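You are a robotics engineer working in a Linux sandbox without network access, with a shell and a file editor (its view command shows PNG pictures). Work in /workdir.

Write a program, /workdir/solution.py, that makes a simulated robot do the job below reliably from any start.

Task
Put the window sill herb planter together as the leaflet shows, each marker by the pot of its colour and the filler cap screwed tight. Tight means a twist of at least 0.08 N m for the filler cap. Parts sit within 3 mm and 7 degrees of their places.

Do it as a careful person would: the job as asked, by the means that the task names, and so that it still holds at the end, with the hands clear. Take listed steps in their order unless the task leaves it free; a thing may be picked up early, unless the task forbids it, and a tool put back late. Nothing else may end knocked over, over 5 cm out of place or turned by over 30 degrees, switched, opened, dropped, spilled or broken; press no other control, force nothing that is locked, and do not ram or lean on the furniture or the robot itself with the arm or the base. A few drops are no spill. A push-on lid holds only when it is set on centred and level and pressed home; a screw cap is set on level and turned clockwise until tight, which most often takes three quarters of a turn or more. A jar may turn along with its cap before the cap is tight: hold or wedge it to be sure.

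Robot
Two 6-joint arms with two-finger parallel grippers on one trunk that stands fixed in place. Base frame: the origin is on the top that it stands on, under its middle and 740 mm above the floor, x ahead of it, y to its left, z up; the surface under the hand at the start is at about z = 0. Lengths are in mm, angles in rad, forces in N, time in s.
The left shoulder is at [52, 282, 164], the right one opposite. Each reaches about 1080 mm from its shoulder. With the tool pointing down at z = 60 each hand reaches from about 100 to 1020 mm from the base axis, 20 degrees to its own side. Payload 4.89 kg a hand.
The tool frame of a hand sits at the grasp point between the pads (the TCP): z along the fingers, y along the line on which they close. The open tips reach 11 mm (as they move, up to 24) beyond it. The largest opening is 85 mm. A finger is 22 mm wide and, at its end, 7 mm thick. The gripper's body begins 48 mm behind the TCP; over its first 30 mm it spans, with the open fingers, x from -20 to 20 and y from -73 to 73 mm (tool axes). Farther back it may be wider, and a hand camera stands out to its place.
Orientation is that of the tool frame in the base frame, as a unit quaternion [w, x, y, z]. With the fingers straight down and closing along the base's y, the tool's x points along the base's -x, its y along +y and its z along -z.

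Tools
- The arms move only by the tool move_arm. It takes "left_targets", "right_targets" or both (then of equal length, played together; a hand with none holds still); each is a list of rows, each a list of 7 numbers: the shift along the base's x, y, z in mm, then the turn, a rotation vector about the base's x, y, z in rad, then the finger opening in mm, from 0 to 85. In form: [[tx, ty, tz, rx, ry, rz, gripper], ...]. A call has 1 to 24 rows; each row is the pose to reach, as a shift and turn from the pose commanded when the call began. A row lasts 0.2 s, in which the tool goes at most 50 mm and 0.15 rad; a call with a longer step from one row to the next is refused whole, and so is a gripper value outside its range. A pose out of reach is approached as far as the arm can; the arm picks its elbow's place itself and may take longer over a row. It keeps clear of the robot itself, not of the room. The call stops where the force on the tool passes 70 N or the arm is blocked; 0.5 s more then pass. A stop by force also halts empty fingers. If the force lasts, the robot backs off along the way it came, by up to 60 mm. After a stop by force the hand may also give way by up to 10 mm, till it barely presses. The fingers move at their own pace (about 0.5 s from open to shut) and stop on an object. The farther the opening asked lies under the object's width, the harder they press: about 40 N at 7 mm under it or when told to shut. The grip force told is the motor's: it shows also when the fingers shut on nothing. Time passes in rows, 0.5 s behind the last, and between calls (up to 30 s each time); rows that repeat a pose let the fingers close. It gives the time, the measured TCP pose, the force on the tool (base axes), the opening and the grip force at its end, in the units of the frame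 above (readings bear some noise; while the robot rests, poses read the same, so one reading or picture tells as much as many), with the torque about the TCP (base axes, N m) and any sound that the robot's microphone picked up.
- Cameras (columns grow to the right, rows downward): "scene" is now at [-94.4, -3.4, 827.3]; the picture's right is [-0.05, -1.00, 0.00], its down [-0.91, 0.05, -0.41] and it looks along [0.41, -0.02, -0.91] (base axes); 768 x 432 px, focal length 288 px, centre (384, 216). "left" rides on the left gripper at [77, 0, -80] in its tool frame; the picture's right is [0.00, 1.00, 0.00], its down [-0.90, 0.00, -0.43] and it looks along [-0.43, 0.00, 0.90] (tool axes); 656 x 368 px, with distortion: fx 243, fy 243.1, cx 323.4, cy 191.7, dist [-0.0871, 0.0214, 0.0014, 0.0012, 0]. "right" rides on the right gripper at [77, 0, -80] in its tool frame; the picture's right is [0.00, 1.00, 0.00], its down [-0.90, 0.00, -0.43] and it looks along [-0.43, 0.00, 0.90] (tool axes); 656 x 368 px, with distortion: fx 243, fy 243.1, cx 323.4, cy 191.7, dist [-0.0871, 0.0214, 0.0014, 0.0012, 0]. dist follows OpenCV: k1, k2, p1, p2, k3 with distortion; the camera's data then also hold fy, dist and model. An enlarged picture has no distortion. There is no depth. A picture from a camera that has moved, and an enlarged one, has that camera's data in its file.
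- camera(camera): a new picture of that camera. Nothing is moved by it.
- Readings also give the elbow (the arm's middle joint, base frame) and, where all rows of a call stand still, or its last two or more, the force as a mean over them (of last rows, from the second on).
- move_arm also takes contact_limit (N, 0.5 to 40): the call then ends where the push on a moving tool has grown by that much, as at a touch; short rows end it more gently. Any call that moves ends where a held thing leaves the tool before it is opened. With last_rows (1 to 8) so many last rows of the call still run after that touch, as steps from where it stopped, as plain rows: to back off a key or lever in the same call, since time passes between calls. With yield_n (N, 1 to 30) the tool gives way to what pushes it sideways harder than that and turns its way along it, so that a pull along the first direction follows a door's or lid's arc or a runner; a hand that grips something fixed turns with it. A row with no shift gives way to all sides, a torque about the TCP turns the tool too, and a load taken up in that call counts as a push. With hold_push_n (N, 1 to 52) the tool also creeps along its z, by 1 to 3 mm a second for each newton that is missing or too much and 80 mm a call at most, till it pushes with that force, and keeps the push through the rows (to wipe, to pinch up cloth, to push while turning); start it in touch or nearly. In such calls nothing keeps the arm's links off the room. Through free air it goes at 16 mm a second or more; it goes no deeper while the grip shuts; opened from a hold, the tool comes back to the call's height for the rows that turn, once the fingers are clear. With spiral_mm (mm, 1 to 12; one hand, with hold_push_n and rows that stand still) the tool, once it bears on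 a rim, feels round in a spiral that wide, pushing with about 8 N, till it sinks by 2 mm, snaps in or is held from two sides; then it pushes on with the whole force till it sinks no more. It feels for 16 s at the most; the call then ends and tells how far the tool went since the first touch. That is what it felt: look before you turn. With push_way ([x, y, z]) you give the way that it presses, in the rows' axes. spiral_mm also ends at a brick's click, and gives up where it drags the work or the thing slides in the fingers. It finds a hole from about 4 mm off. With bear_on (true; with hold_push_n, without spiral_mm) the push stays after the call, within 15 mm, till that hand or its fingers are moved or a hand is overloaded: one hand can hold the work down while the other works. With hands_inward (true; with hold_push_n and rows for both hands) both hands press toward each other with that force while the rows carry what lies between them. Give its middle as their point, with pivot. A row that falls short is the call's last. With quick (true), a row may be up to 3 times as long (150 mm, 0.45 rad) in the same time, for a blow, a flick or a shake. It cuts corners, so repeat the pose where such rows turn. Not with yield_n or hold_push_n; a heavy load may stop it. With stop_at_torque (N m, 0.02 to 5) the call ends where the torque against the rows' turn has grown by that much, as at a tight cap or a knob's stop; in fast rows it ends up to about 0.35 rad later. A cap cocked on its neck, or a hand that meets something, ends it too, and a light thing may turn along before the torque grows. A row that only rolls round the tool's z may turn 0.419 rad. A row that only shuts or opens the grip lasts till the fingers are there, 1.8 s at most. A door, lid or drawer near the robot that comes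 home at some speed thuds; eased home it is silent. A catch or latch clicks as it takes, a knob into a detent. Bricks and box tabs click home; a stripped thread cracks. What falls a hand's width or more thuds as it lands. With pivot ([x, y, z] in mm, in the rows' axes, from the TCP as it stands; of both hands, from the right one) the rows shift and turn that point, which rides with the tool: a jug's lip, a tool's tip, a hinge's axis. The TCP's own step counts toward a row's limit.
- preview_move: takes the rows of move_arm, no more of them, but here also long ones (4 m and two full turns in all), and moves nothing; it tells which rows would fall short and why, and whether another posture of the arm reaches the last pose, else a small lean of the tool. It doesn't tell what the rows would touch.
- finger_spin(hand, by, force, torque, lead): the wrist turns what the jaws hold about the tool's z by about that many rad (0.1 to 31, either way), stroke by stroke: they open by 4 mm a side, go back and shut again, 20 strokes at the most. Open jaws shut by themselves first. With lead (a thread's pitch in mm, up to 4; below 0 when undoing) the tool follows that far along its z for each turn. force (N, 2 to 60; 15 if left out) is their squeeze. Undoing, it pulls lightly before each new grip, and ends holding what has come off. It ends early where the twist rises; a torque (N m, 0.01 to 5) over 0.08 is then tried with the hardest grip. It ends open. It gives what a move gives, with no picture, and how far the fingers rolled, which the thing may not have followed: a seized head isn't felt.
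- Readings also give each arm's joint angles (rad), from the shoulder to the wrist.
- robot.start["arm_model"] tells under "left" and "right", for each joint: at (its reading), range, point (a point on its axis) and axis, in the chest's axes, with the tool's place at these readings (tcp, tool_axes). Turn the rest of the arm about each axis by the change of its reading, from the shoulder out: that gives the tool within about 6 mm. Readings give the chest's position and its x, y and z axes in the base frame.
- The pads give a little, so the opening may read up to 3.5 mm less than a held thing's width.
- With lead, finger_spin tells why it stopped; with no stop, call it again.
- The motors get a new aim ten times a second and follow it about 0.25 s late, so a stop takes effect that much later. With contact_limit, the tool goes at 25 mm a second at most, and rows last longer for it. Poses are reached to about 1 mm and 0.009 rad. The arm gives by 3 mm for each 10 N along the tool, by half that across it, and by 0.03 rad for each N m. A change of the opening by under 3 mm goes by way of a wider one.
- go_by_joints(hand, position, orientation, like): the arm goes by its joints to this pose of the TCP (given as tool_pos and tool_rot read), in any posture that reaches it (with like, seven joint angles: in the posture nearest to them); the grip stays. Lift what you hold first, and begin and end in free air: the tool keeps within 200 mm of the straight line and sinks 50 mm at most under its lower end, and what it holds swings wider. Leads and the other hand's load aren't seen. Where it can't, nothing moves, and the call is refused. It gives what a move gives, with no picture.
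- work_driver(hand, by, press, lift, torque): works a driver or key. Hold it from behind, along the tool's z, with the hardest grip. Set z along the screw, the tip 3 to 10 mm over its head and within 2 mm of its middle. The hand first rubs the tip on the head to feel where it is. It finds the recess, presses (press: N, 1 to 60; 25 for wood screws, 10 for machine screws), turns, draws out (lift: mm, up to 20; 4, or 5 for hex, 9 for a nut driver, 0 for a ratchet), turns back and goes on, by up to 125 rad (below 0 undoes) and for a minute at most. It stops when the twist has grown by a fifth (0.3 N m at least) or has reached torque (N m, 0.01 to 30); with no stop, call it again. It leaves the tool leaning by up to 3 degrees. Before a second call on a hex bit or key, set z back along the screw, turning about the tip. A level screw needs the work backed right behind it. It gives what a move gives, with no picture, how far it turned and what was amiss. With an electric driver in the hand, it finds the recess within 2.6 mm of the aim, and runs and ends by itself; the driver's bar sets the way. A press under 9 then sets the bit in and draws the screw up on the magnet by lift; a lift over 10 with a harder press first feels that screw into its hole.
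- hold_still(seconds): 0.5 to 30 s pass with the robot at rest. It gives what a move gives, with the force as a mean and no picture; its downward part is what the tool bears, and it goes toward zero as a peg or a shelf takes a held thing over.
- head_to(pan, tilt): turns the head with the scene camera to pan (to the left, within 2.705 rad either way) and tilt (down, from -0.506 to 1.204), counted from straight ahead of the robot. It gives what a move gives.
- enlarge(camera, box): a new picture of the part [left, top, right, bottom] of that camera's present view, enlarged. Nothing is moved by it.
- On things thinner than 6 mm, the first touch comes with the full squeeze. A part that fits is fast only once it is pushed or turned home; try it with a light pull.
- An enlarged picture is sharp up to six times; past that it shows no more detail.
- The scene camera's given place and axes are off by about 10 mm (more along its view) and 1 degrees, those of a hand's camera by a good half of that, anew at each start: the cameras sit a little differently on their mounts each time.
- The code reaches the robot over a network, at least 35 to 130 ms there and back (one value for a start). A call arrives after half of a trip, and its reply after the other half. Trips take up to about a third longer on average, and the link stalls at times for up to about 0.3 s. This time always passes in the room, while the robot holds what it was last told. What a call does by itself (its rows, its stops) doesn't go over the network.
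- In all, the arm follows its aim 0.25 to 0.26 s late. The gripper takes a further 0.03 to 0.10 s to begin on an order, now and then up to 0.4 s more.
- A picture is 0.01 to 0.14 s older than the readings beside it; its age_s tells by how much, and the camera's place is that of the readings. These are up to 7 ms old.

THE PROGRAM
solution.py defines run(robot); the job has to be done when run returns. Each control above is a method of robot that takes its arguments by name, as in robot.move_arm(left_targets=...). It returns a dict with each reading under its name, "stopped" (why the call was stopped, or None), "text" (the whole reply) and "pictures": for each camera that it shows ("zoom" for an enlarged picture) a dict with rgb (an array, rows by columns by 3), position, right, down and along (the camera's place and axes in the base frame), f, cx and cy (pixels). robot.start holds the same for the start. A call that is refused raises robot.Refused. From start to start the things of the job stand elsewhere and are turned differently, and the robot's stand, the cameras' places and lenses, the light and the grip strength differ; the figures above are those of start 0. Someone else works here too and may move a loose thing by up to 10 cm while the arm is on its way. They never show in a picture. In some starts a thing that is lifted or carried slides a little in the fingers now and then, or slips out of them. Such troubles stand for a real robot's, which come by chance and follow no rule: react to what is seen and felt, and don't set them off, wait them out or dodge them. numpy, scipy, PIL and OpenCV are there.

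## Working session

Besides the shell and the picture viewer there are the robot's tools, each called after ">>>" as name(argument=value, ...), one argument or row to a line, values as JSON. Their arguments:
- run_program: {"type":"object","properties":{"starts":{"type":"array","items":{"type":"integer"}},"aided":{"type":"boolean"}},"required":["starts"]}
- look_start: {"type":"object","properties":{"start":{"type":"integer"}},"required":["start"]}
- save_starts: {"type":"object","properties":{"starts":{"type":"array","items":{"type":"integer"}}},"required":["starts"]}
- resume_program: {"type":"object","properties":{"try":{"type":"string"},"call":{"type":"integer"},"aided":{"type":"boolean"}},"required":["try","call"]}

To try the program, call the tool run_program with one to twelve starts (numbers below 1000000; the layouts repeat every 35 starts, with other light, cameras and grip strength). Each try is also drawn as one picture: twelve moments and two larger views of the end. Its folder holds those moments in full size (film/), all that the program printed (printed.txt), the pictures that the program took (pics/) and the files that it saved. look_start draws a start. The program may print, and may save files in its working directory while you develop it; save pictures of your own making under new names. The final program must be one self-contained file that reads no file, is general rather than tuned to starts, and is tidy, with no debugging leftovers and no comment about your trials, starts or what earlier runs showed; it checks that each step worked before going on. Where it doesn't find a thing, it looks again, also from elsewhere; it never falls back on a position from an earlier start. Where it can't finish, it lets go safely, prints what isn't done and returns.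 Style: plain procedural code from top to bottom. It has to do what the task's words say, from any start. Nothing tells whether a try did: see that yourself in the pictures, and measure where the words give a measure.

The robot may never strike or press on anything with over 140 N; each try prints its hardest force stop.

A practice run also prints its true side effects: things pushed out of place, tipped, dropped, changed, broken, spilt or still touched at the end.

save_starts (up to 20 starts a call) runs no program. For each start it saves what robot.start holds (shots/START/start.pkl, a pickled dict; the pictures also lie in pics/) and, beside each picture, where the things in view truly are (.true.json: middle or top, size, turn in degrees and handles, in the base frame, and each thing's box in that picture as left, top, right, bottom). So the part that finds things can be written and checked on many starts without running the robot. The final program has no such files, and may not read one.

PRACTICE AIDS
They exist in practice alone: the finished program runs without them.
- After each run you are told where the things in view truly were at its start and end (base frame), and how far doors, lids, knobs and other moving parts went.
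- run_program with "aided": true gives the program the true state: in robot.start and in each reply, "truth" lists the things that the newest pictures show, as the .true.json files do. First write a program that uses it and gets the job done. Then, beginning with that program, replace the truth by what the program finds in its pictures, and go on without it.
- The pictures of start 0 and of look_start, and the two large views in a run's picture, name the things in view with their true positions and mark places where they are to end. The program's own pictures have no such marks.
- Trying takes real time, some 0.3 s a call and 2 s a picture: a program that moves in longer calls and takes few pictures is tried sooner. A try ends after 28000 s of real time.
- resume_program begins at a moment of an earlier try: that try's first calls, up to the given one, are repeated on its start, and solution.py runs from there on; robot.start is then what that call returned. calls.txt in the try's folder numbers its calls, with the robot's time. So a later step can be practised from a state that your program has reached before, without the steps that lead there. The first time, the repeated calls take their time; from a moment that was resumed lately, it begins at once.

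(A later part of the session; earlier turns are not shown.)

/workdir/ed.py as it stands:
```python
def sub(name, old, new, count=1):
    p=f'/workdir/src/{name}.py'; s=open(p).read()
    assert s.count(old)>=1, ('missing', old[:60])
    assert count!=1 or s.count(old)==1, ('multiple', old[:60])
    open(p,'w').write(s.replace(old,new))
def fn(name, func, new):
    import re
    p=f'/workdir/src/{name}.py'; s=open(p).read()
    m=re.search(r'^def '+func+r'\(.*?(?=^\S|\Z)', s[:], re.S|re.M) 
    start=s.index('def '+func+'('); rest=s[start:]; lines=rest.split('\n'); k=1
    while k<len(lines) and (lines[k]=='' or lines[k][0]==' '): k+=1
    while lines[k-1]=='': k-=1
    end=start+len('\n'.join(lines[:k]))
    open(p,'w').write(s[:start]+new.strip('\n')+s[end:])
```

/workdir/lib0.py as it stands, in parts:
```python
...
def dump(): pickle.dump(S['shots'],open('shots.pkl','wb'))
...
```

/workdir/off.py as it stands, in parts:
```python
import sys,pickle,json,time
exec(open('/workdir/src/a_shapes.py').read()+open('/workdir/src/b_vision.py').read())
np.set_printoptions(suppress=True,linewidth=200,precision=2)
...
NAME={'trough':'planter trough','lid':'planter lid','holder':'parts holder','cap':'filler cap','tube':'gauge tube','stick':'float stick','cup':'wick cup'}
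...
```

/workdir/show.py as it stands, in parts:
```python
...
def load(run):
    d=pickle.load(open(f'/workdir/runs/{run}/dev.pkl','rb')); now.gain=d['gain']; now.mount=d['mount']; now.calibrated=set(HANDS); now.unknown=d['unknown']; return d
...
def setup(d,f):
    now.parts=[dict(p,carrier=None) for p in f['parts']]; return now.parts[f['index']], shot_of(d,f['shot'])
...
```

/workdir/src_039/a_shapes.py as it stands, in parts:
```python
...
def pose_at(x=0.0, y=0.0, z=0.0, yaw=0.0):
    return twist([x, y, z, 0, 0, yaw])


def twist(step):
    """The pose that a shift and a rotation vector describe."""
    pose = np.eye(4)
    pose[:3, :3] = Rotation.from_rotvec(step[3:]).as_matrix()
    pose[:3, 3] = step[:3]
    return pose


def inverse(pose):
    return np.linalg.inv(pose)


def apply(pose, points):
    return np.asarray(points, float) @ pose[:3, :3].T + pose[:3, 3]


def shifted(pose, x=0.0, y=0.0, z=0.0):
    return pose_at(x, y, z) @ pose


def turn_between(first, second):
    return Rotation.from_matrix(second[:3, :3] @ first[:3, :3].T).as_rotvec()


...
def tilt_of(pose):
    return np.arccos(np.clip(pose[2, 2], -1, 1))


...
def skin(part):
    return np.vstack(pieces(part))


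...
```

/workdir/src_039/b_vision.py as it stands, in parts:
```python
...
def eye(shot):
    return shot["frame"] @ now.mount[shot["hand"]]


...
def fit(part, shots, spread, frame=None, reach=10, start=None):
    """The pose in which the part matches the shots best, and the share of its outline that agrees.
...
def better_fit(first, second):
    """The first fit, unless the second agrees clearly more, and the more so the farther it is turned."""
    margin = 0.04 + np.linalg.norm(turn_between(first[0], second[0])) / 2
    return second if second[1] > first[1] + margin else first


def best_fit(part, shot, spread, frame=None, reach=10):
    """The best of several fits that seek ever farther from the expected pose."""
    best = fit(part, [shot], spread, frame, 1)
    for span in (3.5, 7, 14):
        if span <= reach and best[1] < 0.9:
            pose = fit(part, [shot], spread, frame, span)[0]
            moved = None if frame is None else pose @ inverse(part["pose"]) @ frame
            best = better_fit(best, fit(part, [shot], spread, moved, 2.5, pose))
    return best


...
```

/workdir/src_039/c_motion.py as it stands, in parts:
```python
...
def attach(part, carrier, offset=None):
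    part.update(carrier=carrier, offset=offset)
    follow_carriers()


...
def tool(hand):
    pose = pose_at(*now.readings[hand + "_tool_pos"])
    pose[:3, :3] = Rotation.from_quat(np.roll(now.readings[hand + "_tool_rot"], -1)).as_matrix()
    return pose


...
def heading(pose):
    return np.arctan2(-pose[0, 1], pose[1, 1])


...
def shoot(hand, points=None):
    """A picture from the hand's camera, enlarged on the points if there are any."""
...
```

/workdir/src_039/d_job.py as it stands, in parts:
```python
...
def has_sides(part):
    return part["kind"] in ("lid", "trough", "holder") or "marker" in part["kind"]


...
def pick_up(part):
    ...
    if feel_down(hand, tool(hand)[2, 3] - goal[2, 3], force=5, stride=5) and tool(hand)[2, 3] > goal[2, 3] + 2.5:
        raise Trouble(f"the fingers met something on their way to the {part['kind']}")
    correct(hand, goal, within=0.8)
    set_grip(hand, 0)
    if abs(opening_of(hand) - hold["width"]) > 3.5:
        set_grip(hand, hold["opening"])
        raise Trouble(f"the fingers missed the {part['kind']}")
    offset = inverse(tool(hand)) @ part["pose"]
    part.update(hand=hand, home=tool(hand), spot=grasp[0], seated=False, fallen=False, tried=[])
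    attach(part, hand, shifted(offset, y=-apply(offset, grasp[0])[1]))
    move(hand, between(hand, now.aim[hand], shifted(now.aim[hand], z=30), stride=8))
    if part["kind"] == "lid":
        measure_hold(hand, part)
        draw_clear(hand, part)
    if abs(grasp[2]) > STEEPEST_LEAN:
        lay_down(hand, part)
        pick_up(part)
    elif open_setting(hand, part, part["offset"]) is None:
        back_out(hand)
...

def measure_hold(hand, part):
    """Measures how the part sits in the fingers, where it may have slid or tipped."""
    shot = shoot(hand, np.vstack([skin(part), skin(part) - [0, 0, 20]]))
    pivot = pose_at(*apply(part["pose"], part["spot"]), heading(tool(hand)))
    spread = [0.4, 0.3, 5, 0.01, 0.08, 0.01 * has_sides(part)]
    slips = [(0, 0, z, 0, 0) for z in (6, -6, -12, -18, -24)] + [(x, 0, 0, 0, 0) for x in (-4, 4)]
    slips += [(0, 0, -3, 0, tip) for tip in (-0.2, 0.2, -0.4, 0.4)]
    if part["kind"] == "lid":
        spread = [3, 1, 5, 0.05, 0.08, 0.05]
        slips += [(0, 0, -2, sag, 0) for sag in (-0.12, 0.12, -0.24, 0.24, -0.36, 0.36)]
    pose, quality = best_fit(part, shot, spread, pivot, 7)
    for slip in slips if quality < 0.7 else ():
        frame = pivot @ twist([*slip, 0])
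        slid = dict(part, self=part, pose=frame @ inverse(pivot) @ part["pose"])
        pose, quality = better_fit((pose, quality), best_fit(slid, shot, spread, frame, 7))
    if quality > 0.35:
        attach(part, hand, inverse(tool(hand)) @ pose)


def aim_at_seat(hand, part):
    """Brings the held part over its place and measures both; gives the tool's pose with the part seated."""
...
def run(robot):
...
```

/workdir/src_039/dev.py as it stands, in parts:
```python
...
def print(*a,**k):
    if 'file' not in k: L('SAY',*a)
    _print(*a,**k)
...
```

```bash
cd /workdir && cat show.py && cat src/dev.py | head -90 && ls runs | tail -30
```

```text
"""python3 show.py RUN id id ... : overlays of logged fits"""
from off import *
def load(run):
    d=pickle.load(open(f'/workdir/runs/{run}/dev.pkl','rb')); now.gain=d['gain']; now.mount=d['mount']; now.calibrated=set(HANDS); now.unknown=d['unknown']; return d
def shot_of(d,i):
    s=dict(d['pics'][i]); s['rgb']=cv2.imdecode(s['png'],1).astype(np.float32)*now.gain[s['hand']]; return s
def setup(d,f):
    now.parts=[dict(p,carrier=None) for p in f['parts']]; return now.parts[f['index']], shot_of(d,f['shot'])
if __name__=='__main__':
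    ims=[]
    for a in sys.argv[1:]:
        if '_' in a: d=load(a); continue
        fs=[f for f in d['fits'] if f['shot']==int(a)]
        if fs:
            part,s=setup(d,fs[0]); part['pose']=part['pose'] if part['pose'] is not None else fs[0]['init']; im=draw(s,[part])
        else: im=np.ascontiguousarray(np.clip(shot_of(d,int(a))['rgb']*1.15,0,255).astype(np.uint8)[...,::-1])
        cv2.putText(im,a,(4,16),0,.6,(255,255,255),2); ims.append(im)
    mont(ims,'/workdir/v/m.png',min(3,len(ims)),520)


# ================= development wrapper (not part of the final program)
import pickle, time, traceback, copy
np.set_printoptions(suppress=True, linewidth=200, precision=1)
DEV = dict(log=open("dev.txt", "w"), fits=[], truth=[], n=0, shots=0)
NAME = {'trough':'planter trough','lid':'planter lid','holder':'parts holder','cap':'filler cap','tube':'gauge tube','stick':'float stick','cup':'wick cup'}
def L(*a):
    print(f"[{DEV['n']} {now.readings.get('clock',0):.0f}s]", *a, file=DEV['log'], flush=True)
def true_of(part, pose):
    ts=[t for t in DEV['truth'] if t['name']==NAME.get(part['kind'],part['kind'])]
    if not ts or pose is None: return ''
    pts=skin(dict(kind=part['kind'],pose=pose)); c=(pts.min(0)+pts.max(0))/2
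    t=min(ts,key=lambda t:np.linalg.norm(np.array(t['centre'])-c))
    y=f" dyaw {np.degrees(wrap(yaw_of(pose)-np.radians(t['yaw']))):.1f}" if has_sides(part) else ''
    return f"err {c[:2]-t['centre'][:2]} dfoot {pts[:,2].min()-t['foot_top_z'][0]:.1f}{y} tilt {np.degrees(tilt_of(pose)):.1f}/{t['tilt']} true {t['centre']}"
class Spy:
    def __init__(s, r): s.r=r; s.start=r.start; s.Refused=r.Refused
    def __getattr__(s, name):
        def call(**kw):
            try: rep=getattr(s.r,name)(**kw)
            except s.r.Refused as e:
                L('REFUSED',name,e); raise
            if name!='preview_move': DEV['n']+=1
            if rep.get('truth') and name in('enlarge','camera'): DEV['truth']=rep['truth']
            extra=[l[:230] for l in rep['text'].split('\n') if l and not l.startswith(('clock','left_','right_','chest','head','left joints','right joints','truth','zoom','picture'))]
            opts={k:v for k,v in kw.items() if not k.endswith('targets')}
            if name=='preview_move':
                if 'every row' not in rep['text']: L('   preview',list(kw)[0][0],np.array(list(kw.values())[0][-1]),rep['text'][:200].replace('\n',' '))
            elif name!='enlarge':
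                h='left' if 'left_targets' in kw or kw.get('hand')=='left' else 'right'
                if opts or extra or rep['stopped']:
                    L('   ',name,h[0],opts,np.array(rep[h+'_tool_pos']),'w',rep[h+'_width'],'F',rep[h+'_force'],[e for e in extra if 'changed by as much' not in e],'TOUCH' if 'changed by as much' in str(rep['stopped']) else '')
            return rep
        return call
def wrap_fn(name, before=None, after=None):
    f=globals()[name]
    def g(*a,**k):
        if before: before(*a,**k)
        r=f(*a,**k)
        if after: after(r,*a,**k)
        return r
    g.__name__=name; globals()[name]=g
def lite(parts): return [dict(kind=p['kind'],pose=p['pose'],seated=p['seated']) for p in parts]
def after_fit(r, *a, **k):
    DEV['q']=r[1]; DEV['pose']=r[0] if not DEV.get('qs') or r[1]>max(DEV['qs']) else DEV['pose']; DEV.setdefault('qs',[]).append(round(float(r[1]),2))
def keep(tag, part, init):
    s=DEV['shot']; DEV['fits'].append(dict(tag=tag,kind=part['kind'],index=[p is part for p in now.parts].index(True),init=init,pose=part['pose'],shot=s['id'],parts=lite(now.parts),truth=DEV['truth'],qs=DEV['qs'],n=DEV['n'],spot=part.get('spot')))
def after_shot(r, hand, picture, *a):
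    r['id']=len(DEV.setdefault('pics',[])); DEV['shot']=r
    DEV['pics'].append(dict({k:v for k,v in r.items() if k!='rgb'},png=cv2.imencode('.png',picture['rgb'])[1],truth=DEV['truth'],n=DEV['n']))
def pre(hand, part, *a, **k): DEV['init']=part['pose']; DEV['qs']=[]; DEV['off']=part['offset']
def after_look(r, hand, part, *a, **k):
    L('  look',hand[0],part['kind'],'OK' if r else 'FAIL',DEV['qs'],'moved',DEV['pose'][:3,3]-DEV['init'][:3,3],true_of(part,DEV['pose']),'#',DEV['shot']['id']); keep('look',part,DEV['init'])
def after_hold(r, hand, part):
    L('  hold',part['kind'],DEV['qs'],'w',opening_of(hand),'moved',part['pose'][:3,3]-DEV['init'][:3,3],true_of(part,part['pose']),'#',DEV['shot']['id']); keep('hold',part,DEV['init'])
wrap_fn('best_fit',after=after_fit); wrap_fn('new_shot',after=after_shot); wrap_fn('look_at',pre,after_look); wrap_fn('measure_hold',pre,after_hold)
wrap_fn('pick_out',after=lambda r,p,s:L(' found',p['kind'],None if p['pose'] is None else true_of_all(p,s)))
def true_of_all(p,shots):
    t=DEV['truth']; DEV['truth']=[x for s in shots for x in DEV['pics'][s['id']]['truth']]; o=true_of(p,p['pose']) or p['pose'][:3,3]; DEV['truth']=t; return o
wrap_fn('fit_mount',after=lambda r,h,l,s:L(' mount',h,round(r,2),now.mount[h][:3,3],turn_between(np.eye(4),now.mount[h])*1000,'lid',l['pose'][:2,3],np.degrees(yaw_of(l['pose'])).round(2)))
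wrap_fn('plan_grasp',after=lambda r,p:L(' plan',p['kind'],p['pose'][:3,3],r[0],r[1][0],'yaw',round(np.degrees(r[1][1])),'lean',r[1][2]))
wrap_fn('install',before=lambda p:L('INSTALL',p['kind'])); wrap_fn('screw_cap',before=lambda p:L('SCREW'))
wrap_fn('aim_at_seat',after=lambda r,h,p:L('  goal',r[:3,3],'yaw',round(np.degrees(heading(r)))))
wrap_fn('pick_up',after=lambda r,p:L('  gripped',opening_of(p['hand']),now.readings[p['hand']+'_gripper_force']))
def pre_att(part,shots): DEV['init']=part['pose']
def after_att(r,part,shots):
    L('  attitude',part['kind'],round(r[1],2),true_of(part,r[0]),'#',[s['id'] for s in shots]); DEV.setdefault('atts',[]).append(dict(kind=part['kind'],index=[p is part for p in now.parts].index(True),init=part['pose'],pose=r[0],ids=[s['id'] for s in shots],parts=lite(now.parts),truth=DEV['truth']))
wrap_fn('best_attitude',after=after_att); wrap_fn('lay_down',before=lambda h,p:L('LAY DOWN'))
wrap_fn('survey',after=lambda r,views:DEV.setdefault('surveys',[]).append(dict(ids=[s['id'] for s in r],parts=[dict(q,free=p['carrier'] is None,hand=p['hand']) for p,q in zip(now.parts,lite(now.parts))])))
wrap_fn('look_round_shoulders',after=lambda r:L('GLANCE',[(p['kind'],None if p['pose'] is None else p['pose'][:2,3]) for p in now.parts if 'pot' in p['kind']],'limits',[round(float(swing_limit(h)),2) for h in HANDS]))
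wrap_fn('back_out',before=lambda h:L('SAY BACK OUT'))
_print=print
def print(*a,**k):
    if 'file' not in k: L('SAY',*a)
    _print(*a,**k)
core_run=run
def run(robot):
    t0=time.time(); now.readings={}
    try: core_run(Spy(robot))
    except Exception:
        L(traceback.format_exc()); _print(traceback.format_exc()[-600:])
    L('real',round(time.time()-t0))
    pickle.dump(dict(atts=DEV.get('atts'),surveys=DEV.get('surveys'),fits=DEV['fits'],pics=DEV.get('pics'),gain=getattr(now,'gain',0),mount=getattr(now,'mount',0),unknown=now.unknown),open('dev.pkl','wb'))
036_start2
036_start3520
036_start3555
036_start5
036_start7
037_start20
037_start3520
038_start0
038_start1
038_start13
038_start14
038_start3
038_start4
038_start7
038_start8
039_start13
039_start20
039_start4
039_start5
040_start25
040_start26
040_start27
040_start28
040_start29
041_start25
042_start25
043_start25
044_start25
045_start25
046_start25
```

```bash
cd /workdir && cat > t_hold3.py <<'E'
"""offline: pool of fits for logged in-hand measurements with made-up slips"""
from show import *
exec(open('/workdir/src/c_motion.py').read()+open('/workdir/src/d_job.py').read())
import glob, zlib
def slips_for(part):
    spread = [0.4, 0.3, 5, 0.01, 0.08, 0.01 * has_sides(part)]
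    slips = [(0,0,0,0,0)]+[(0, 0, z, 0, 0) for z in (6, -6, -12, -18, -24)] + [(x, 0, 0, 0, 0) for x in (-4, 4)]
    slips += [(0, 0, -3, 0, tip) for tip in (-0.2, 0.2, -0.4, 0.4)]
    if part["kind"] == "lid":
        spread = [3, 1, 5, 0.05, 0.08, 0.05]
        slips += [(0, 0, -2, sag, 0) for sag in (-0.12, 0.12, -0.24, 0.24, -0.36, 0.36)]
    return spread,slips
def job(run):
    try: d=load(run)
    except Exception as e: return []
    out=[]
    for f in d['fits']:
        if f['tag']!='hold' or f.get('spot') is None: continue
        part,s=setup(d,f); T=s['tool']
        ts=[t for t in f['truth'] if t['name']==NAME.get(part['kind'],part['kind'])]
        if not ts: continue
        t=min(ts,key=lambda t:np.linalg.norm(np.array(t['centre'])-f['init'][:3,3]))
        def desc(p):
            pts=skin(dict(kind=part['kind'],pose=p)); c=(pts.min(0)+pts.max(0))/2
            return [np.linalg.norm(c[:2]-t['centre'][:2]),pts[:,2].min()-t['foot_top_z'][0],np.degrees(tilt_of(p))-t['tilt']]
        pivot=pose_at(*apply(f['init'],f['spot']),heading(T))
        rel=inverse(pivot)@f['pose']@inverse(f['init'])@pivot
        out.append(dict(run=run,id=f['shot'],kind=part['kind'],init=desc(f['init']),end=desc(f['pose']),slip=[*rel[:3,3],*np.degrees(turn_between(np.eye(4),rel))],qs=f['qs'],lean=np.degrees(np.arccos(-T[2,2]))))
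    return out
if __name__=='__main__':
    runs=[p.split('/')[1] for p in sorted(glob.glob('runs/0[234]*/dev.pkl')) if p.split('/')[1][:3]>='022']
    R=[x for r in runs for x in job(r)]
    print(len(R))
    for r in R:
        if r['init'][0]>1.8 or abs(r['init'][1])>2.5 or abs(r['init'][2])>3:
            print(r['run'],r['id'],r['kind'],'lean %.0f'%r['lean'],np.round(r['init'],1),np.round(r['end'],1),np.round(r['slip'],1),max(r['qs']))
E
python3 t_hold3.py
```

```text
389
022_start16 14 lid lean 15 [ 0.7  4.4 -1.3] [2.2 0.6 0.4] [-1.6  0.2  0.6  1.5 -1.  -0.1] 0.79
022_start16 15 lid lean 14 [ 2.3  4.8 -0.9] [2.9 0.7 0.4] [-0.5 -1.  -0.7  1.4 -0.2  0.1] 0.94
022_start16 60 basil pot lean 1 [2.1 0.4 0.4] [2.8 0.6 0. ] [-0.3 -1.3  0.1  0.   0.4 -0. ] 0.79
022_start2 62 cup lean 0 [ 1.4 -4.5  0.3] [1.2 0.3 1.5] [-0.3  0.9  5.1 -0.2  1.3  0. ] 0.8
022_start6 20 lid lean 0 [1.3 2.7 0.2] [1.5 0.6 0.1] [ 0.5  0.1 -2.1  0.  -0.3  0. ] 0.91
023_start3 20 cap lean 0 [ 0.9 -4.   0.4] [ 3.4 -3.9  2.3] [ 2.7  0.6  0.7  0.2  2.  -0. ] 0.94
024_start42 14 lid lean 0 [ 0.6 18.3 -7.9] [0.7 1.1 0.3] [-0.3  0.  -4.7  2.1 -7.9 -0.1] 0.98
024_start42 48 cup lean 15 [ 3.  -2.  -1.9] [ 0.3  1.  -0.7] [-3.   0.2  3.3  0.  -1.3  0.1] 0.86
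024_start42 90 basil marker lean 1 [0.6 3.1 0.3] [ 0.6 -0.3  0.7] [ 0.   0.2 -3.4  0.2 -0.8  0.1] 0.96
024_start43 30 tube lean 0 [ 0.9  3.8 -0.8] [1.1 0.3 0.7] [-0.3  0.4 -3.3 -0.7  1.5  0. ] 0.89
024_start43 60 basil pot lean 0 [ 0.5  4.2 -0.8] [ 1.  -0.2  0.1] [ 0.7 -0.4 -4.2  0.6  0.7 -0. ] 0.84
024_start45 20 cap lean 15 [ 0.5 -4.4 -0.6] [ 1.6 -4.2 -0.1] [ 2.  -0.3  0.3 -0.   0.5 -0. ] 0.82
024_start45 62 cup lean 15 [ 1.9 -0.1  0.2] [ 0.6 -1.1  1.4] [-1.6 -0.5 -0.6  0.2  1.3 -0. ] 0.86
024_start46 74 sage pot lean 0 [ 0.7 12.9 -1. ] [1.  0.3 0.5] [  0.2   0.2 -12.2  -0.1   1.5  -0. ] 0.84
024_start49 36 stick lean 0 [ 1.8  0.1 -0.8] [ 2.   0.5 -0.3] [ 0.2  0.9  0.4 -0.5 -0.4 -0. ] 0.86
024_start49 42 cup lean 14 [ 1.9 -0.3  0.2] [ 1.1 -0.2  1.2] [-1.2  0.6  0.4  0.2  1.  -0. ] 0.75
024_start50 63 basil pot lean 0 [1.8 0.2 0.1] [ 1.7 -0.1  0.6] [ 0.1 -0.4 -0.1 -0.   0.5 -0. ] 0.88
024_start50 81 chives marker lean 1 [1.8 0.6 0.3] [ 1.9 -0.8  0.2] [-0.1 -0.5 -1.4 -0.4 -0.2 -0. ] 0.94
024_start51 14 lid lean 15 [ 1.1  4.8 -2.2] [ 1.   0.2 -0.4] [-1.7 -0.4 -0.   1.7 -0.9  0.3] 0.81
024_start51 15 lid lean 14 [ 2.   3.3 -0.7] [0.9 0.1 0.3] [ 1.5 -0.9 -0.8  1.4 -0.1 -0. ] 0.89
024_start53 15 lid lean 0 [ 0.1  6.6 -1.9] [ 0.2 -0.6 -0.1] [-0.2 -0.2 -0.   1.9 -0.2  0.1] 0.9
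027_start6 75 cup lean 15 [ 2.5  0.  -2.7] [ 1.8  1.5 -1.4] [-4.4  0.3  1.9  0.  -1.5 -0. ] 0.79
029_start20 22 cap lean 27 [  1.5   6.7 -10.9] [  1.9   7.2 -10.5] [-0.4 -0.1  0.6 -0.2 -0.6  0. ] 0.88
029_start20 38 stick lean 0 [1.1 3.  0.2] [1.1 0.6 0.7] [ 0.3 -0.1 -2.4  0.6 -0.1 -0. ] 0.89
033_start20 65 basil pot lean 37 [  2.1 -13.4 -72.7] [  2.1 -13.4 -72.7] [-0.  0.  0.  0. -0. -0.] 0.28
033_start5 50 cup lean 0 [2.  2.1 0.1] [1.2 0.5 0.1] [ 0.8 -0.1 -1.6  0.   0.1 -0. ] 0.81
033_start5 62 basil pot lean 14 [ 1.8 -0.3  0.4] [ 2.  -2.6  0.2] [-0.1  0.3 -2.4  0.   0.2 -0. ] 0.76
037_start20 38 cap lean 27 [  1.    6.6 -10.8] [  1.4   8.1 -10.4] [-0.3 -0.3  1.6 -0.2 -0.7  0. ] 0.87
037_start20 40 cap lean 28 [1.  2.7 0.3] [1.  0.7 1.4] [-0.1 -0.  -1.7  0.1 -1.7  0. ] 0.91
037_start3520 76 chives pot lean 1 [ 1.9 24.3 -1.5] [ 1.1  0.8 -0.3] [ -0.3  -2.1 -23.2  -1.5   0.4   0. ] 0.79
038_start13 42 lid lean 20 [0.7 2.5 0.5] [0.9 2.6 0.2] [ 0.1  0.8 -0.4 -0.1  0.3  0. ] 0.88
038_start3 31 lid lean 0 [ 0.8  8.4 -3.6] [ 0.3  0.8 -0.4] [-0.5  0.1  0.2  3.   1.  -0.4] 0.93
038_start3 36 lid lean 4 [ 0.1  6.8 -2.8] [0.3 0.  0.2] [-0.  -0.1  0.   2.2 -2.3  0.7] 0.91
038_start8 33 lid lean 1 [ 0.6  7.2 -3.2] [ 0.6  0.9 -0.4] [-0.3  0.1  0.7  2.7  0.7 -0.3] 0.86
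038_start8 38 lid lean 3 [ 1.   7.  -1.7] [0.9 0.4 0.5] [ 0.5 -0.4 -0.4 -2.  -1.   0.2] 0.9
039_start13 58 cup lean 0 [2.  0.4 0.2] [1.7 0.  1.3] [-0.4 -0.5  0.   0.   1.5 -0. ] 0.8
039_start4 98 chives pot lean 1 [ 4.3 -0.4  0.2] [ 1.3 -0.1  0.8] [ 5.5 -0.6  0.5  0.1  0.7 -0. ] 0.85
039_start5 76 chives pot lean 1 [1.8 0.  0.3] [1.5 0.5 0.3] [ 0.4 -0.6  0.4  0.2  0.4 -0. ] 0.83/workdir/t_hold3.py:28: RuntimeWarning: invalid value encountered in arccos
  out.append(dict(run=run,id=f['shot'],kind=part['kind'],init=desc(f['init']),end=desc(f['pose']),slip=[*rel[:3,3],*np.degrees(turn_between(np.eye(4),rel))],qs=f['qs'],lean=np.degrees(np.arccos(-T[2,2]))))
```

```bash
cd /workdir && cat > t_hold4.py <<'E'
"""offline: pool of fits for logged in-hand measurements with made-up slips"""
import os; os.environ['OMP_NUM_THREADS']='1'; os.environ['OPENBLAS_NUM_THREADS']='1'
from show import *
exec(open('/workdir/src/c_motion.py').read()+open('/workdir/src/d_job.py').read())
import glob, zlib, time
cv2.setNumThreads(1)
OLD=[(0,0,0,0,0)]+[(0, 0, z, 0, 0) for z in (6, -6, -12, -18, -24)] + [(x, 0, 0, 0, 0) for x in (-4, 4)]+[(0, 0, -3, 0, tip) for tip in (-0.2, 0.2, -0.4, 0.4)]
MORE=[(x,0,z,0,0) for x in(-4,4) for z in(-6,-12)]
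def pool(part,s,spot):
    pivot=pose_at(*apply(part['pose'],spot),heading(s['tool']))
    spread = [0.4, 0.3, 5, 0.01, 0.08, 0.01 * has_sides(part)]
    out=[]
    for slip in OLD+MORE:
        frame=pivot@twist([*slip,0]); slid=dict(part,self=part,pose=frame@inverse(pivot)@part['pose'])
        fs=[fit(slid,[s],spread,frame,1)]
        for span in(3.5,7):
            pose=fit(slid,[s],spread,frame,span)[0]
            fs.append(fit(slid,[s],spread,pose@inverse(slid['pose'])@frame,2.5,pose))
        out.append(fs)
    return out
def job(run):
    try: d=load(run)
    except Exception as e: return []
    out=[]; rng=np.random.default_rng(zlib.crc32(run.encode()))
    for f in d['fits']:
        if f['tag']!='hold' or f.get('spot') is None or f['kind']=='lid': continue
        part,s=setup(d,f); T=s['tool']
        ts=[t for t in f['truth'] if t['name']==NAME.get(part['kind'],part['kind'])]
        if not ts: continue
        t=min(ts,key=lambda t:np.linalg.norm(np.array(t['centre'])-f['init'][:3,3]))
        pts=skin(dict(kind=part['kind'],pose=f['pose'])); c=(pts.min(0)+pts.max(0))/2
        if np.linalg.norm(c[:2]-t['centre'][:2])>2.2 or abs(pts[:,2].min()-t['foot_top_z'][0])>1.6 or abs(np.degrees(tilt_of(f['pose']))-t['tilt'])>2: continue
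        if rng.random()>(1 if f['kind'] in('cup','cap') else 0.35): continue
        pivot=pose_at(*apply(f['pose'],f['spot']),heading(T))
        slip=[rng.uniform(-5,5),0,rng.choice([0,1])*rng.uniform(-12,1),0,rng.normal()*0.05,0]
        init=pivot@inverse(twist(slip))@inverse(pivot)@f['pose']
        part['pose']=init
        out.append(dict(run=run,id=f['shot'],kind=part['kind'],true=f['pose'],init=init,slip=slip,spot=f['spot'],pool=pool(part,s,f['spot']),qs=f['qs']))
    return out
if __name__=='__main__':
    from multiprocessing import Pool
    runs=[p.split('/')[1] for p in sorted(glob.glob('runs/0[234]*/dev.pkl')) if p.split('/')[1][:3]>='022']
    t=time.time()
    with Pool(2) as P: R=[x for o in P.map(job,runs,1) for x in o]
    pickle.dump(R,open('t_hold4.pkl','wb')); print(len(R),time.time()-t)
E
timeout 570 python3 t_hold4.py
```

```text
156 174.6817865371704
```

```bash
cd /workdir && cat > t_hold5.py <<'E'
from t_hold4 import *
import collections
R=pickle.load(open('t_hold4.pkl','rb'))
def turn(a,b): return np.linalg.norm(turn_between(a,b))
def old_best(fs):
    b=fs[0]
    for f in fs[1:]:
        if b[1]<0.9: b=better_fit(b,f)
    return b
def old(r,n=12):
    b=old_best(r['pool'][0])
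    if b[1]<0.7:
        for fs in r['pool'][1:n]: b=better_fit(b,old_best(fs))
    return b
def mk(k=0.5,m=0.04,n=12,thr=0.7,up=0):
    def rule(r):
        merit=lambda f:f[1]-k*turn(r['init'],f[0])-up*max(apply(f[0],r['spot'])[2]-apply(r['init'],r['spot'])[2],0)
        def best(fs):
            b=fs[0]
            for f in fs[1:]:
                if b[1]<0.9 and merit(f)>merit(b)+m: b=f
            return b
        b=best(r['pool'][0])
        if b[1]<thr:
            for fs in r['pool'][1:n]:
                f=best(fs)
                if merit(f)>merit(b)+m: b=f
        return b
    return rule
def err(r,f):
    p=f[0] if f[1]>0.35 else r['init']
    d=p[:3,3]-r['true'][:3,3]
    return np.linalg.norm(d[:2]),d[2]
for name,rule in [('old',old),('old16',lambda r:old(r,16)),('new',mk()),('new16',mk(n=16)),('new m0',mk(m=0)),('new m.02',mk(m=.02)),('new .8',mk(thr=.8)),('new16 .8',mk(thr=.8,n=16)),('new16 .8 m.02',mk(thr=.8,n=16,m=.02)),('k1',mk(k=1)),('k1 .8 16',mk(k=1,n=16,thr=.8)),('up',mk(up=.01)),('all',mk(thr=1,n=16))]:
    E=np.array([err(r,rule(r)) for r in R]); bad=(E[:,0]>2.5)|(abs(E[:,1])>3)
    print(name.ljust(14),'bad',bad.sum(),'mean xy %.2f'%E[:,0].mean(),dict(collections.Counter(r['kind'] for r,b in zip(R,bad) if b)))
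print(collections.Counter(r['kind'] for r in R))
rule=mk(thr=.8,n=16)
for r in R:
    f=rule(r); e=err(r,f)
    if e[0]>2.5 or abs(e[1])>3: print(r['run'],r['id'],r['kind'],np.round(r['slip'],2),np.round(e,1),round(f[1],2),max(r['qs']),round(turn(f[0],r['init']),2))
E
python3 t_hold5.py
```

```text
old            bad 27 mean xy 0.83 {'sage marker': 4, 'cap': 5, 'basil marker': 4, 'stick': 5, 'chives marker': 5, 'chives pot': 2, 'cup': 2}
old16          bad 27 mean xy 0.82 {'sage marker': 4, 'cap': 5, 'basil marker': 4, 'stick': 5, 'chives marker': 5, 'chives pot': 2, 'cup': 2}
new            bad 25 mean xy 0.79 {'sage marker': 4, 'cap': 4, 'basil marker': 4, 'stick': 5, 'chives marker': 5, 'chives pot': 2, 'cup': 1}
new16          bad 25 mean xy 0.78 {'sage marker': 4, 'cap': 4, 'basil marker': 4, 'stick': 5, 'chives marker': 5, 'chives pot': 2, 'cup': 1}
new m0         bad 27 mean xy 0.81 {'sage marker': 4, 'cap': 4, 'basil marker': 4, 'stick': 5, 'chives marker': 5, 'chives pot': 2, 'tube': 1, 'cup': 2}
new m.02       bad 26 mean xy 0.81 {'sage marker': 4, 'cap': 4, 'basil marker': 4, 'stick': 5, 'chives marker': 5, 'chives pot': 2, 'tube': 1, 'cup': 1}
new .8         bad 24 mean xy 0.76 {'sage marker': 4, 'cap': 4, 'basil marker': 4, 'stick': 5, 'chives marker': 5, 'chives pot': 1, 'cup': 1}
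new16 .8       bad 24 mean xy 0.76 {'sage marker': 4, 'cap': 4, 'basil marker': 4, 'stick': 5, 'chives marker': 5, 'chives pot': 1, 'cup': 1}
new16 .8 m.02  bad 24 mean xy 0.72 {'sage marker': 3, 'cap': 4, 'basil marker': 4, 'stick': 5, 'chives marker': 5, 'chives pot': 1, 'basil pot': 1, 'cup': 1}
k1             bad 25 mean xy 0.79 {'sage marker': 4, 'cap': 4, 'basil marker': 4, 'stick': 5, 'chives marker': 5, 'chives pot': 2, 'cup': 1}
k1 .8 16       bad 23 mean xy 0.74 {'sage marker': 3, 'cap': 4, 'basil marker': 4, 'stick': 5, 'chives marker': 5, 'chives pot': 1, 'cup': 1}
up             bad 25 mean xy 0.79 {'sage marker': 4, 'cap': 4, 'basil marker': 4, 'stick': 5, 'chives marker': 5, 'chives pot': 2, 'cup': 1}
all            bad 16 mean xy 0.63 {'cap': 1, 'basil marker': 3, 'stick': 4, 'chives marker': 3, 'chives pot': 1, 'sage marker': 3, 'cup': 1}
Counter({'cup': 67, 'cap': 21, 'sage pot': 11, 'stick': 11, 'basil marker': 9, 'chives marker': 9, 'tube': 8, 'chives pot': 7, 'basil pot': 7, 'sage marker': 6})
022_start16 84 sage marker [ 4.65  0.   -0.    0.   -0.    0.  ] [3.8 5.9] 0.87 0.95 0.03
022_start6 25 cap [ 2.14  0.   -0.    0.   -0.06  0.  ] [0.3 3. ] 0.85 0.85 0.27
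024_start41 20 cap [-2.12  0.   -0.81  0.    0.01  0.  ] [ 1.4 -3.2] 0.82 0.83 0.02
024_start41 90 basil marker [-2.82  0.   -1.59  0.   -0.03  0.  ] [ 2.1 -3.2] 0.99 0.97 0.02
024_start42 36 stick [-3.72  0.   -9.11  0.   -0.01  0.  ] [ 1.9 -4.2] 0.89 0.88 0.01
024_start42 78 chives marker [-3.26  0.   -5.3   0.   -0.04  0.  ] [ 2.8 -4. ] 0.9 0.9 0.02
024_start43 78 chives marker [ 3.86  0.   -7.27  0.   -0.04  0.  ] [2.7 4.2] 0.93 0.91 0.07
024_start44 78 chives marker [-4.92  0.   -3.42  0.   -0.1   0.  ] [ 3.4 -4.8] 0.92 0.94 0.05
024_start45 80 chives pot [-3.69  0.   -0.    0.   -0.03  0.  ] [ 2.4 -5.1] 0.82 0.83 0.02
024_start46 86 chives marker [  4.21   0.   -11.57   0.    -0.09   0.  ] [2.5 4.1] 0.9 0.96 0.11
024_start46 92 sage marker [-3.51  0.   -9.06  0.    0.03  0.  ] [ 2.6 -4.2] 0.92 0.88 0.04
024_start47 36 stick [ 4.78  0.   -2.92  0.    0.11  0.  ] [2.4 5.3] 0.8 0.82 0.08
024_start47 84 sage marker [-3.59  0.    0.97  0.    0.01  0.  ] [ 2.7 -3.9] 0.72 0.73 0.02
024_start50 87 sage marker [-3.19  0.   -0.    0.   -0.02  0.  ] [ 2.5 -3.6] 0.91 0.92 0.0
024_start50 93 basil marker [ 3.4   0.   -0.    0.    0.03  0.  ] [2.5 3.8] 0.9 0.96 0.0
024_start53 20 cap [-3.01  0.   -0.    0.    0.08  0.  ] [ 2.5 -3.1] 0.88 0.93 0.09
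024_start53 36 stick [ 3.23  0.   -6.02  0.    0.06  0.  ] [2.5 5.4] 0.81 0.88 0.04
024_start53 90 basil marker [ -3.8    0.   -10.49   0.     0.06   0.  ] [ 2.5 -3.6] 0.95 0.93 0.08
033_start20 38 stick [ 4.08  0.   -0.    0.   -0.05  0.  ] [2.9 7.1] 0.83 0.89 0.07
033_start20 198 basil marker [ 2.98  0.   -0.    0.    0.06  0.  ] [2.5 4. ] 0.8 0.92 0.04
033_start5 80 chives marker [ 3.98  0.   -0.    0.    0.02  0.  ] [3.1 4.6] 0.92 0.92 0.01
039_start13 36 cap [-3.02  0.   -3.13  0.   -0.05  0.  ] [ 2.3 -4.6] 0.84 0.92 0.03
039_start4 62 stick [-4.91  0.   -0.23  0.   -0.03  0.  ] [ 2.5 -5.9] 0.84 0.85 0.01
041_start25 58 cup [-2.18  0.   -0.62  0.   -0.08  0.  ] [3.5 0.3] 0.58 0.61 0.02
```

```bash
cd /workdir && cat > e46.py <<'E'
from ed import *
fn('b_vision','better_fit','''
def better_fit(expected, first, second):
    """The first fit, unless the second agrees clearly more; a turn away from the expected pose counts against a fit."""
    merits = [quality - np.linalg.norm(turn_between(expected, pose)) / 2 for pose, quality in (first, second)]
    return second if merits[1] > merits[0] + 0.04 else first
''')
sub('b_vision','best = better_fit(best, fit(','best = better_fit(part["pose"], best, fit(')
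fn('d_job','measure_hold','''
def measure_hold(hand, part):
    """Measures how the part sits in the fingers, where it may have slid or tipped since it was gripped."""
    shot = shoot(hand, np.vstack([skin(part), skin(part) - [0, 0, 20]]))
    gripped = tool(hand) @ part["gripped"]
    pivot = pose_at(*apply(gripped, part["spot"]), heading(tool(hand)))
    spread = [0.4, 0.3, 5, 0.01, 0.08, 0.01 * has_sides(part)]
    slips = [(0, 0, z, 0, 0) for z in (0, 6, -6, -12, -18, -24)] + [(x, 0, z, 0, 0) for z in (0, -8) for x in (-4, 4)]
    slips += [(0, 0, -3, 0, tip) for tip in (-0.2, 0.2, -0.4, 0.4)]
    if part["kind"] == "lid":
        spread = [3, 1, 5, 0.05, 0.08, 0.05]
        slips += [(0, 0, -2, sag, 0) for sag in (-0.12, 0.12, -0.24, 0.24, -0.36, 0.36)]
    pose, quality = best_fit(part, shot, spread, pivot, 7)
    for slip in slips if quality < 0.75 else ():
        frame = pivot @ twist([*slip, 0])
        slid = dict(part, self=part, pose=frame @ inverse(pivot) @ gripped)
        pose, quality = better_fit(gripped, (pose, quality), best_fit(slid, shot, spread, frame, 7))
    if quality > 0.35:
        attach(part, hand, inverse(tool(hand)) @ pose)
''')
sub('d_job','''    part.update(hand=hand, home=tool(hand), spot=grasp[0], seated=False, fallen=False, tried=[])
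    attach(part, hand, shifted(offset, y=-apply(offset, grasp[0])[1]))
''','''    offset = shifted(offset, y=-apply(offset, grasp[0])[1])
    part.update(hand=hand, home=tool(hand), spot=grasp[0], gripped=offset, seated=False, fallen=False, tried=[])
    attach(part, hand, offset)
''')
E
python3 e46.py && cat off.py | head -30 && cat > t_hold6.py <<'E'
"""offline: the real measure_hold on logged in-hand pictures"""
import os; os.environ['OMP_NUM_THREADS']='1'; os.environ['OPENBLAS_NUM_THREADS']='1'
from show import *
exec(open('/workdir/src/c_motion.py').read()+open('/workdir/src/d_job.py').read())
import glob, time
cv2.setNumThreads(1)
def measure(part,s,init,spot,gripped=None):
    globals()['shoot']=lambda *a:s; globals()['tool']=lambda h:s['tool']
    off=inverse(s['tool'])@init
    part.update(pose=init,spot=spot,gripped=off if gripped is None else gripped,offset=off,carrier=s['hand'])
    measure_hold(s['hand'],part); return part['pose']
def job(run):
    try: d=load(run)
    except Exception as e: return []
    out=[]
    for f in d['fits']:
        if f['tag']!='hold' or f.get('spot') is None: continue
        part,s=setup(d,f)
        ts=[t for t in f['truth'] if t['name']==NAME.get(part['kind'],part['kind'])]
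        if not ts: continue
        t=min(ts,key=lambda t:np.linalg.norm(np.array(t['centre'])-f['init'][:3,3]))
        def desc(p):
            pts=skin(dict(kind=part['kind'],pose=p)); c=(pts.min(0)+pts.max(0))/2
            return [np.linalg.norm(c[:2]-t['centre'][:2]),pts[:,2].min()-t['foot_top_z'][0],np.degrees(tilt_of(p))-t['tilt']]
        t0=time.time(); p=measure(part,s,f['init'],f['spot'])
        out.append(dict(run=run,id=f['shot'],kind=part['kind'],init=desc(f['init']),old=desc(f['pose']),new=desc(p),t=time.time()-t0))
    return out
if __name__=='__main__':
    from multiprocessing import Pool
    runs=[p.split('/')[1] for p in sorted(glob.glob('runs/0[234]*/dev.pkl')) if p.split('/')[1][:3]>='022']
    with Pool(2) as P: R=[x for o in P.map(job,runs,1) for x in o]
    print(len(R),'time',np.mean([r['t'] for r in R]),max(r['t'] for r in R))
    for k in('init','old','new'): print(k,np.abs([r[k] for r in R]).mean(0))
    for r in R:
        if max(r['new'][0],r['old'][0])>2.5 or max(abs(r['new'][1]),abs(r['old'][1]))>3 or max(abs(r['new'][2]),abs(r['old'][2]))>3:
            print(r['run'],r['id'],r['kind'],np.round(r['init'],1),np.round(r['old'],1),np.round(r['new'],1))
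E
timeout 500 python3 t_hold6.py
```

```text
import sys,pickle,json,time
exec(open('/workdir/src/a_shapes.py').read()+open('/workdir/src/b_vision.py').read())
np.set_printoptions(suppress=True,linewidth=200,precision=2)
from mont import mont
def reset():
    now.gain={}; now.mount={h:np.eye(4) for h in HANDS}; now.calibrated=set(); now.parts=[]
def old_shots(run,width=None):
    out=[]
    for s in pickle.load(open(f'/workdir/runs/{run}/shots.pkl','rb')):
        if s['hand']=='scene': continue
        T=pose_at(*s['pose'][0]); T[:3,:3]=s['pose'][1]
        sh=new_shot(s['hand'],s['pic'],T,width or 0); sh['tag']=s['tag']; sh['truth']=s.get('truth'); out.append(sh)
    return out
def start_truth(n):
    d={}
    for c in('scene','left','right'):
        j=json.load(open(f'/workdir/shots/{n}/pics/000_{c}.true.json')); j=j if isinstance(j,list) else j['things']
        for t in j: d[(t['name'],tuple(t['centre']))]=t
    return list(d.values())
NAME={'trough':'planter trough','lid':'planter lid','holder':'parts holder','cap':'filler cap','tube':'gauge tube','stick':'float stick','cup':'wick cup'}
def err(kind,pose,truth):
    ts=[t for t in truth if t['name']==NAME.get(kind,kind)]
    if not ts: return 'no truth'
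    t=min(ts,key=lambda t:np.hypot(*(np.array(t['centre'][:2])-pose[:2,3])))
    return np.r_[pose[:2,3]-t['centre'][:2], np.degrees(wrap(yaw_of(pose)-np.radians(t['yaw']))) if kind in('lid','trough','holder') or 'marker' in kind else 0].round(1)
def draw(shot,parts,scale=1,span=2.5):
    im=np.ascontiguousarray(np.clip(shot['rgb']*1.15,0,255).astype(np.uint8)[...,::-1])
    fv=free_view(shot); im[cv2.morphologyEx(fv,cv2.MORPH_GRADIENT,np.ones((2,2)))>0]=(0,120,120)
    im=cv2.resize(im,None,fx=scale,fy=scale,interpolation=cv2.INTER_CUBIC)
    for p in parts:
389 time 0.20912780430752084 2.3998749256134033
init [0.77 0.79 0.6 ]
old [0.92 0.58 0.96]
new [0.93 0.6  0.9 ]
022_start16 15 lid [ 2.3  4.8 -0.9] [2.9 0.7 0.4] [2.9 0.7 0.4]
022_start16 54 cup [0.3 0.  0.2] [2.6 0.9 1.2] [2.6 0.9 1.2]
022_start16 60 basil pot [2.1 0.4 0.4] [2.8 0.6 0. ] [2.6 0.5 0.1]
022_start16 66 sage pot [ 1.4 -0.2  0.2] [3.  0.5 0.2] [3.  0.5 0.2]
023_start3 20 cap [ 0.9 -4.   0.4] [ 3.4 -3.9  2.3] [ 1.1 -0.3  1.7]
024_start44 84 sage marker [ 0.2  0.7 -0.8] [ 0.9 -2.4  2.9] [2.9 2.1 4.3]
024_start45 20 cap [ 0.5 -4.4 -0.6] [ 1.6 -4.2 -0.1] [ 0.3 -0.3  2.3]
024_start51 60 basil pot [ 0.4 -0.1  0.1] [ 0.5 -0.5  0.5] [ 1.4 -3.   0.2]
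029_start20 20 cap [1.1 0.2 0.4] [ 2.3 -0.8 11.3] [1.4 0.5 0.4]
029_start20 22 cap [  1.5   6.7 -10.9] [  1.9   7.2 -10.5] [ 2.1  8.1 -9.8]
033_start20 65 basil pot [  2.1 -13.4 -72.7] [  2.1 -13.4 -72.7] [  2.1 -13.4 -72.7]
033_start20 168 basil pot [ 0.8 -0.7  0.6] [ 0.3 -0.8  6.4] [ 1.2 -4.9  3.3]
033_start5 32 tube [ 0.9  0.1 -0.8] [ 1.9  0.8 -0.1] [ 4.6  4.4 -0.2]
037_start20 36 cap [0.1 0.  0.3] [ 1.3 -0.9 11.6] [0.8 0.6 0.1]
037_start20 38 cap [  1.    6.6 -10.8] [  1.4   8.1 -10.4] [  1.4   8.1 -10.2]
037_start20 78 cap [ 1.   1.5 -0.9] [ 0.3  3.8 -0.7] [ 0.3  3.8 -0.7]
039_start13 106 basil marker [0.9 0.3 0.2] [ 1.7 -1.9  4.1] [ 1.7 -2.   4.1]
039_start5 64 basil pot [ 0.8 -0.5  0.1] [ 0.8 -3.1  0.2] [ 0.8 -3.1  0.2]
```

```bash
cd /workdir && cat > t_x.py <<'E'
from t_hold6 import *
import t_hold6 as m
bf=m.best_fit
def spy(part,shot,spread,frame,reach):
    r=bf(part,shot,spread,frame,reach); print('   ',part['pose'][:3,3]-I[:3,3],round(r[1],2),r[0][:3,3]-I[:3,3],np.degrees(turn_between(I,r[0]))); return r
m.best_fit=spy
for run,i in(('033_start5',32),('024_start44',84),('033_start20',168),('024_start51',60)):
    d=load(run); f=[f for f in d['fits'] if f['shot']==i][0]; part,s=setup(d,f); I=f['init']; print(run,i,f['kind'])
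    p=measure(part,s,I,f['spot']); print(p[:3,3]-I[:3,3])
E
python3 t_x.py
```

```text
033_start5 32 tube
    [0. 0. 0.] 0.74 [-0.83  0.9   0.78] [-0.24  0.6   0.  ]
    [-0.  0.  0.] 0.74 [-0.83  0.9   0.78] [-0.24  0.6   0.  ]
    [-0.  0.  6.] 0.77 [-0.93  0.86  0.89] [-0.43  0.59  0.  ]
    [-0.  0. -6.] 0.77 [-0.85  0.88  0.76] [-0.43  0.63  0.  ]
    [ -0.   0. -12.] 0.38 [  6.21   1.23 -12.73] [ 0.6  -5.16 -0.03]
    [ -0.   0. -18.] 0.34 [  0.76   1.23 -14.82] [ 0.74 -0.62  0.  ]
    [ -0.   0. -24.] 0.39 [  5.88   1.32 -12.73] [ 0.86 -5.69  0.04]
    [-4.   -0.06  0.  ] 0.79 [-2.66  0.83  4.37] [-0.39 -0.71 -0.01]
    [4.   0.06 0.  ] 0.73 [ 0.84  0.98 -2.57] [-0.3   1.89  0.  ]
    [-4.   -0.06 -8.  ] 0.39 [ 3.98  1.2  -8.12] [ 1.12 -6.83 -0.07]
    [ 4.    0.06 -8.  ] 0.71 [ 0.93  1.   -2.79] [-0.28  1.95  0.02]
    [13.51  0.19 -1.67] 0.76 [-1.21  0.84  1.48] [-0.43  0.36  0.11]
    [-13.51  -0.19  -1.62] 0.77 [-0.63  0.9   0.33] [-0.42  0.79  0.05]
    [26.49  0.37  2.32] 0.45 [ 1.86  1.2  -4.31] [ 0.71 -1.59  0.38]
    [-26.47  -0.37   2.42] 0.77 [-0.58  0.88  0.19] [-0.44  0.85  0.13]
[-2.66  0.83  4.37]
024_start44 84 sage marker
    [0. 0. 0.] 0.75 [ 0.07 -0.44 -0.21] [-0.56 -0.09  0.14]
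    [0. 0. 0.] 0.75 [ 0.07 -0.44 -0.21] [-0.56 -0.09  0.14]
    [0. 0. 6.] 0.76 [-0.05 -0.49 -0.01] [-0.74 -0.33  0.24]
    [ 0.  0. -6.] 0.81 [ 2.09 -0.46 -2.91] [-0.34 -3.66  0.09]
    [  0.   0. -12.] 0.49 [ 10.74  -0.5  -15.17] [ -0.57 -18.76   0.15]
    [  0.   0. -18.] 0.47 [ 10.85  -0.5  -15.34] [ -0.59 -18.76   0.21]
    [  0.   0. -24.] 0.54 [ 10.07  -0.49 -14.15] [ -0.57 -19.03   0.3 ]
    [-4.    0.08  0.  ] 0.83 [-1.16 -0.51  1.66] [-0.48 -5.12  0.08]
    [ 4.   -0.08  0.  ] 0.76 [ 3.01 -0.43 -4.33] [-0.4   1.27  0.02]
    [-4.    0.08 -8.  ] 0.62 [ 3.3  -0.48 -4.57] [ -0.44 -14.4    0.42]
    [ 4.   -0.08 -8.  ] 0.78 [ 5.17 -0.41 -7.17] [-0.37 -2.46  0.12]
    [ 6.16 -0.12 -2.37] 0.8 [ 2.   -0.47 -2.77] [-0.37 -3.72  0.05]
    [-6.16  0.12 -2.39] 0.82 [ 2.07 -0.46 -2.87] [-0.5  -3.66  0.07]
    [12.06 -0.24 -0.53] 0.81 [ 0.93 -0.46 -1.3 ] [-0.32 -4.11  0.07]
    [-12.07   0.24  -0.58] 0.82 [ 2.29 -0.45 -3.18] [-0.39 -3.58  0.14]
[-1.16 -0.51  1.66]
033_start20 168 basil pot
    [0. 0. 0.] 0.7 [-2.26 -4.45  1.36] [-5.33  2.49 -0.  ]
    [ 0. -0. -0.] 0.7 [-2.26 -4.45  1.36] [-5.33  2.49 -0.  ]
    [ 0. -0.  6.] 0.68 [-2.83 -5.49  1.82] [-6.45  3.04  0.01]
    [ 0. -0. -6.] 0.7 [-1.29 -2.29  0.63] [-3.22  1.52 -0.01]
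    [  0.  -0. -12.] 0.68 [-2.79 -5.58  1.57] [-6.51  3.   -0.  ]
    [  0.  -0. -18.] 0.68 [-1.85 -3.51  1.39] [-4.48  2.1  -0.01]
    [  0.  -0. -24.] 0.57 [-1.27 -2.21 -3.58] [-3.71  1.73 -0.  ]
    [-1.71 -3.62 -0.  ] 0.53 [ -8.92 -18.48  17.94] [-22.08   9.7   -0.04]
    [ 1.71  3.62 -0.  ] 0.43 [ 6.49 11.67  6.68] [ 9.67 -4.37  0.02]
    [-1.71 -3.62 -8.  ] 0.64 [ -8.34 -16.48   4.02] [-17.21   8.29  -0.3 ]
    [ 1.71  3.62 -8.  ] 0.72 [ 2.32  5.25 -3.47] [ 3.45 -1.72 -0.01]
    [ 4.85 10.24 -1.97] 0.7 [-1.7  -3.3   1.43] [-4.3   1.96 -0.03]
    [ -4.84 -10.22  -1.76] 0.68 [-4.06 -8.13  1.78] [-8.94  4.24 -0.  ]
    [ 9.52 20.1   1.29] 0.56 [3.57 8.02 2.24] [ 7.1  -3.31  0.02]
    [ -9.48 -20.02   1.71] 0.61 [ -8.06 -16.61   4.23] [-18.14   8.62  -0.01]
[ 2.32  5.25 -3.47]
024_start51 60 basil pot
    [0. 0. 0.] 0.72 [ 0.6  -0.77 -0.32] [-0.54  0.21 -0.  ]
    [ 0. -0.  0.] 0.72 [ 0.6  -0.77 -0.32] [-0.54  0.21 -0.  ]
    [ 0. -0.  6.] 0.75 [ 0.59 -0.76 -0.3 ] [-0.49  0.27 -0.  ]
    [ 0. -0. -6.] 0.74 [ 0.65 -0.67 -0.55] [-0.54  0.27 -0.  ]
    [  0.  -0. -12.] 0.75 [ 0.6  -0.76 -0.31] [-0.49  0.27 -0.  ]
    [  0.  -0. -18.] 0.33 [  2.94   3.83 -10.42] [ 4.3  -4.35 -0.09]
    [  0.  -0. -24.] 0.28 [  3.72   5.89 -16.55] [ 6.62 -3.3  -0.01]
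    [-1.95 -3.49  0.  ] 0.57 [-0.1  -2.38  4.52] [ 0.29 -0.81 -0.01]
    [1.95 3.49 0.  ] 0.77 [ 1.4   1.12 -4.98] [-0.82  0.41 -0.  ]
    [-1.95 -3.49 -8.  ] 0.44 [ 0.11 -2.05  4.36] [ 1.15 -2.05 -0.04]
    [ 1.95  3.49 -8.  ] 0.77 [ 1.42  1.11 -5.04] [-0.86  0.41  0.  ]
    [ 5.52  9.89 -1.85] 0.75 [ 0.58 -0.77 -0.27] [-0.48  0.27 -0.02]
    [-5.52 -9.89 -1.88] 0.81 [ 1.05  0.6  -2.87] [-0.2   0.18 -0.1 ]
    [10.82 19.38  1.53] 0.35 [ 9.93 15.98 -2.86] [15.59 -8.95 -0.04]
    [-10.82 -19.39   1.47] 0.75 [ 0.6  -0.76 -0.34] [-0.5   0.28 -0.07]
[ 1.05  0.6  -2.87]
```

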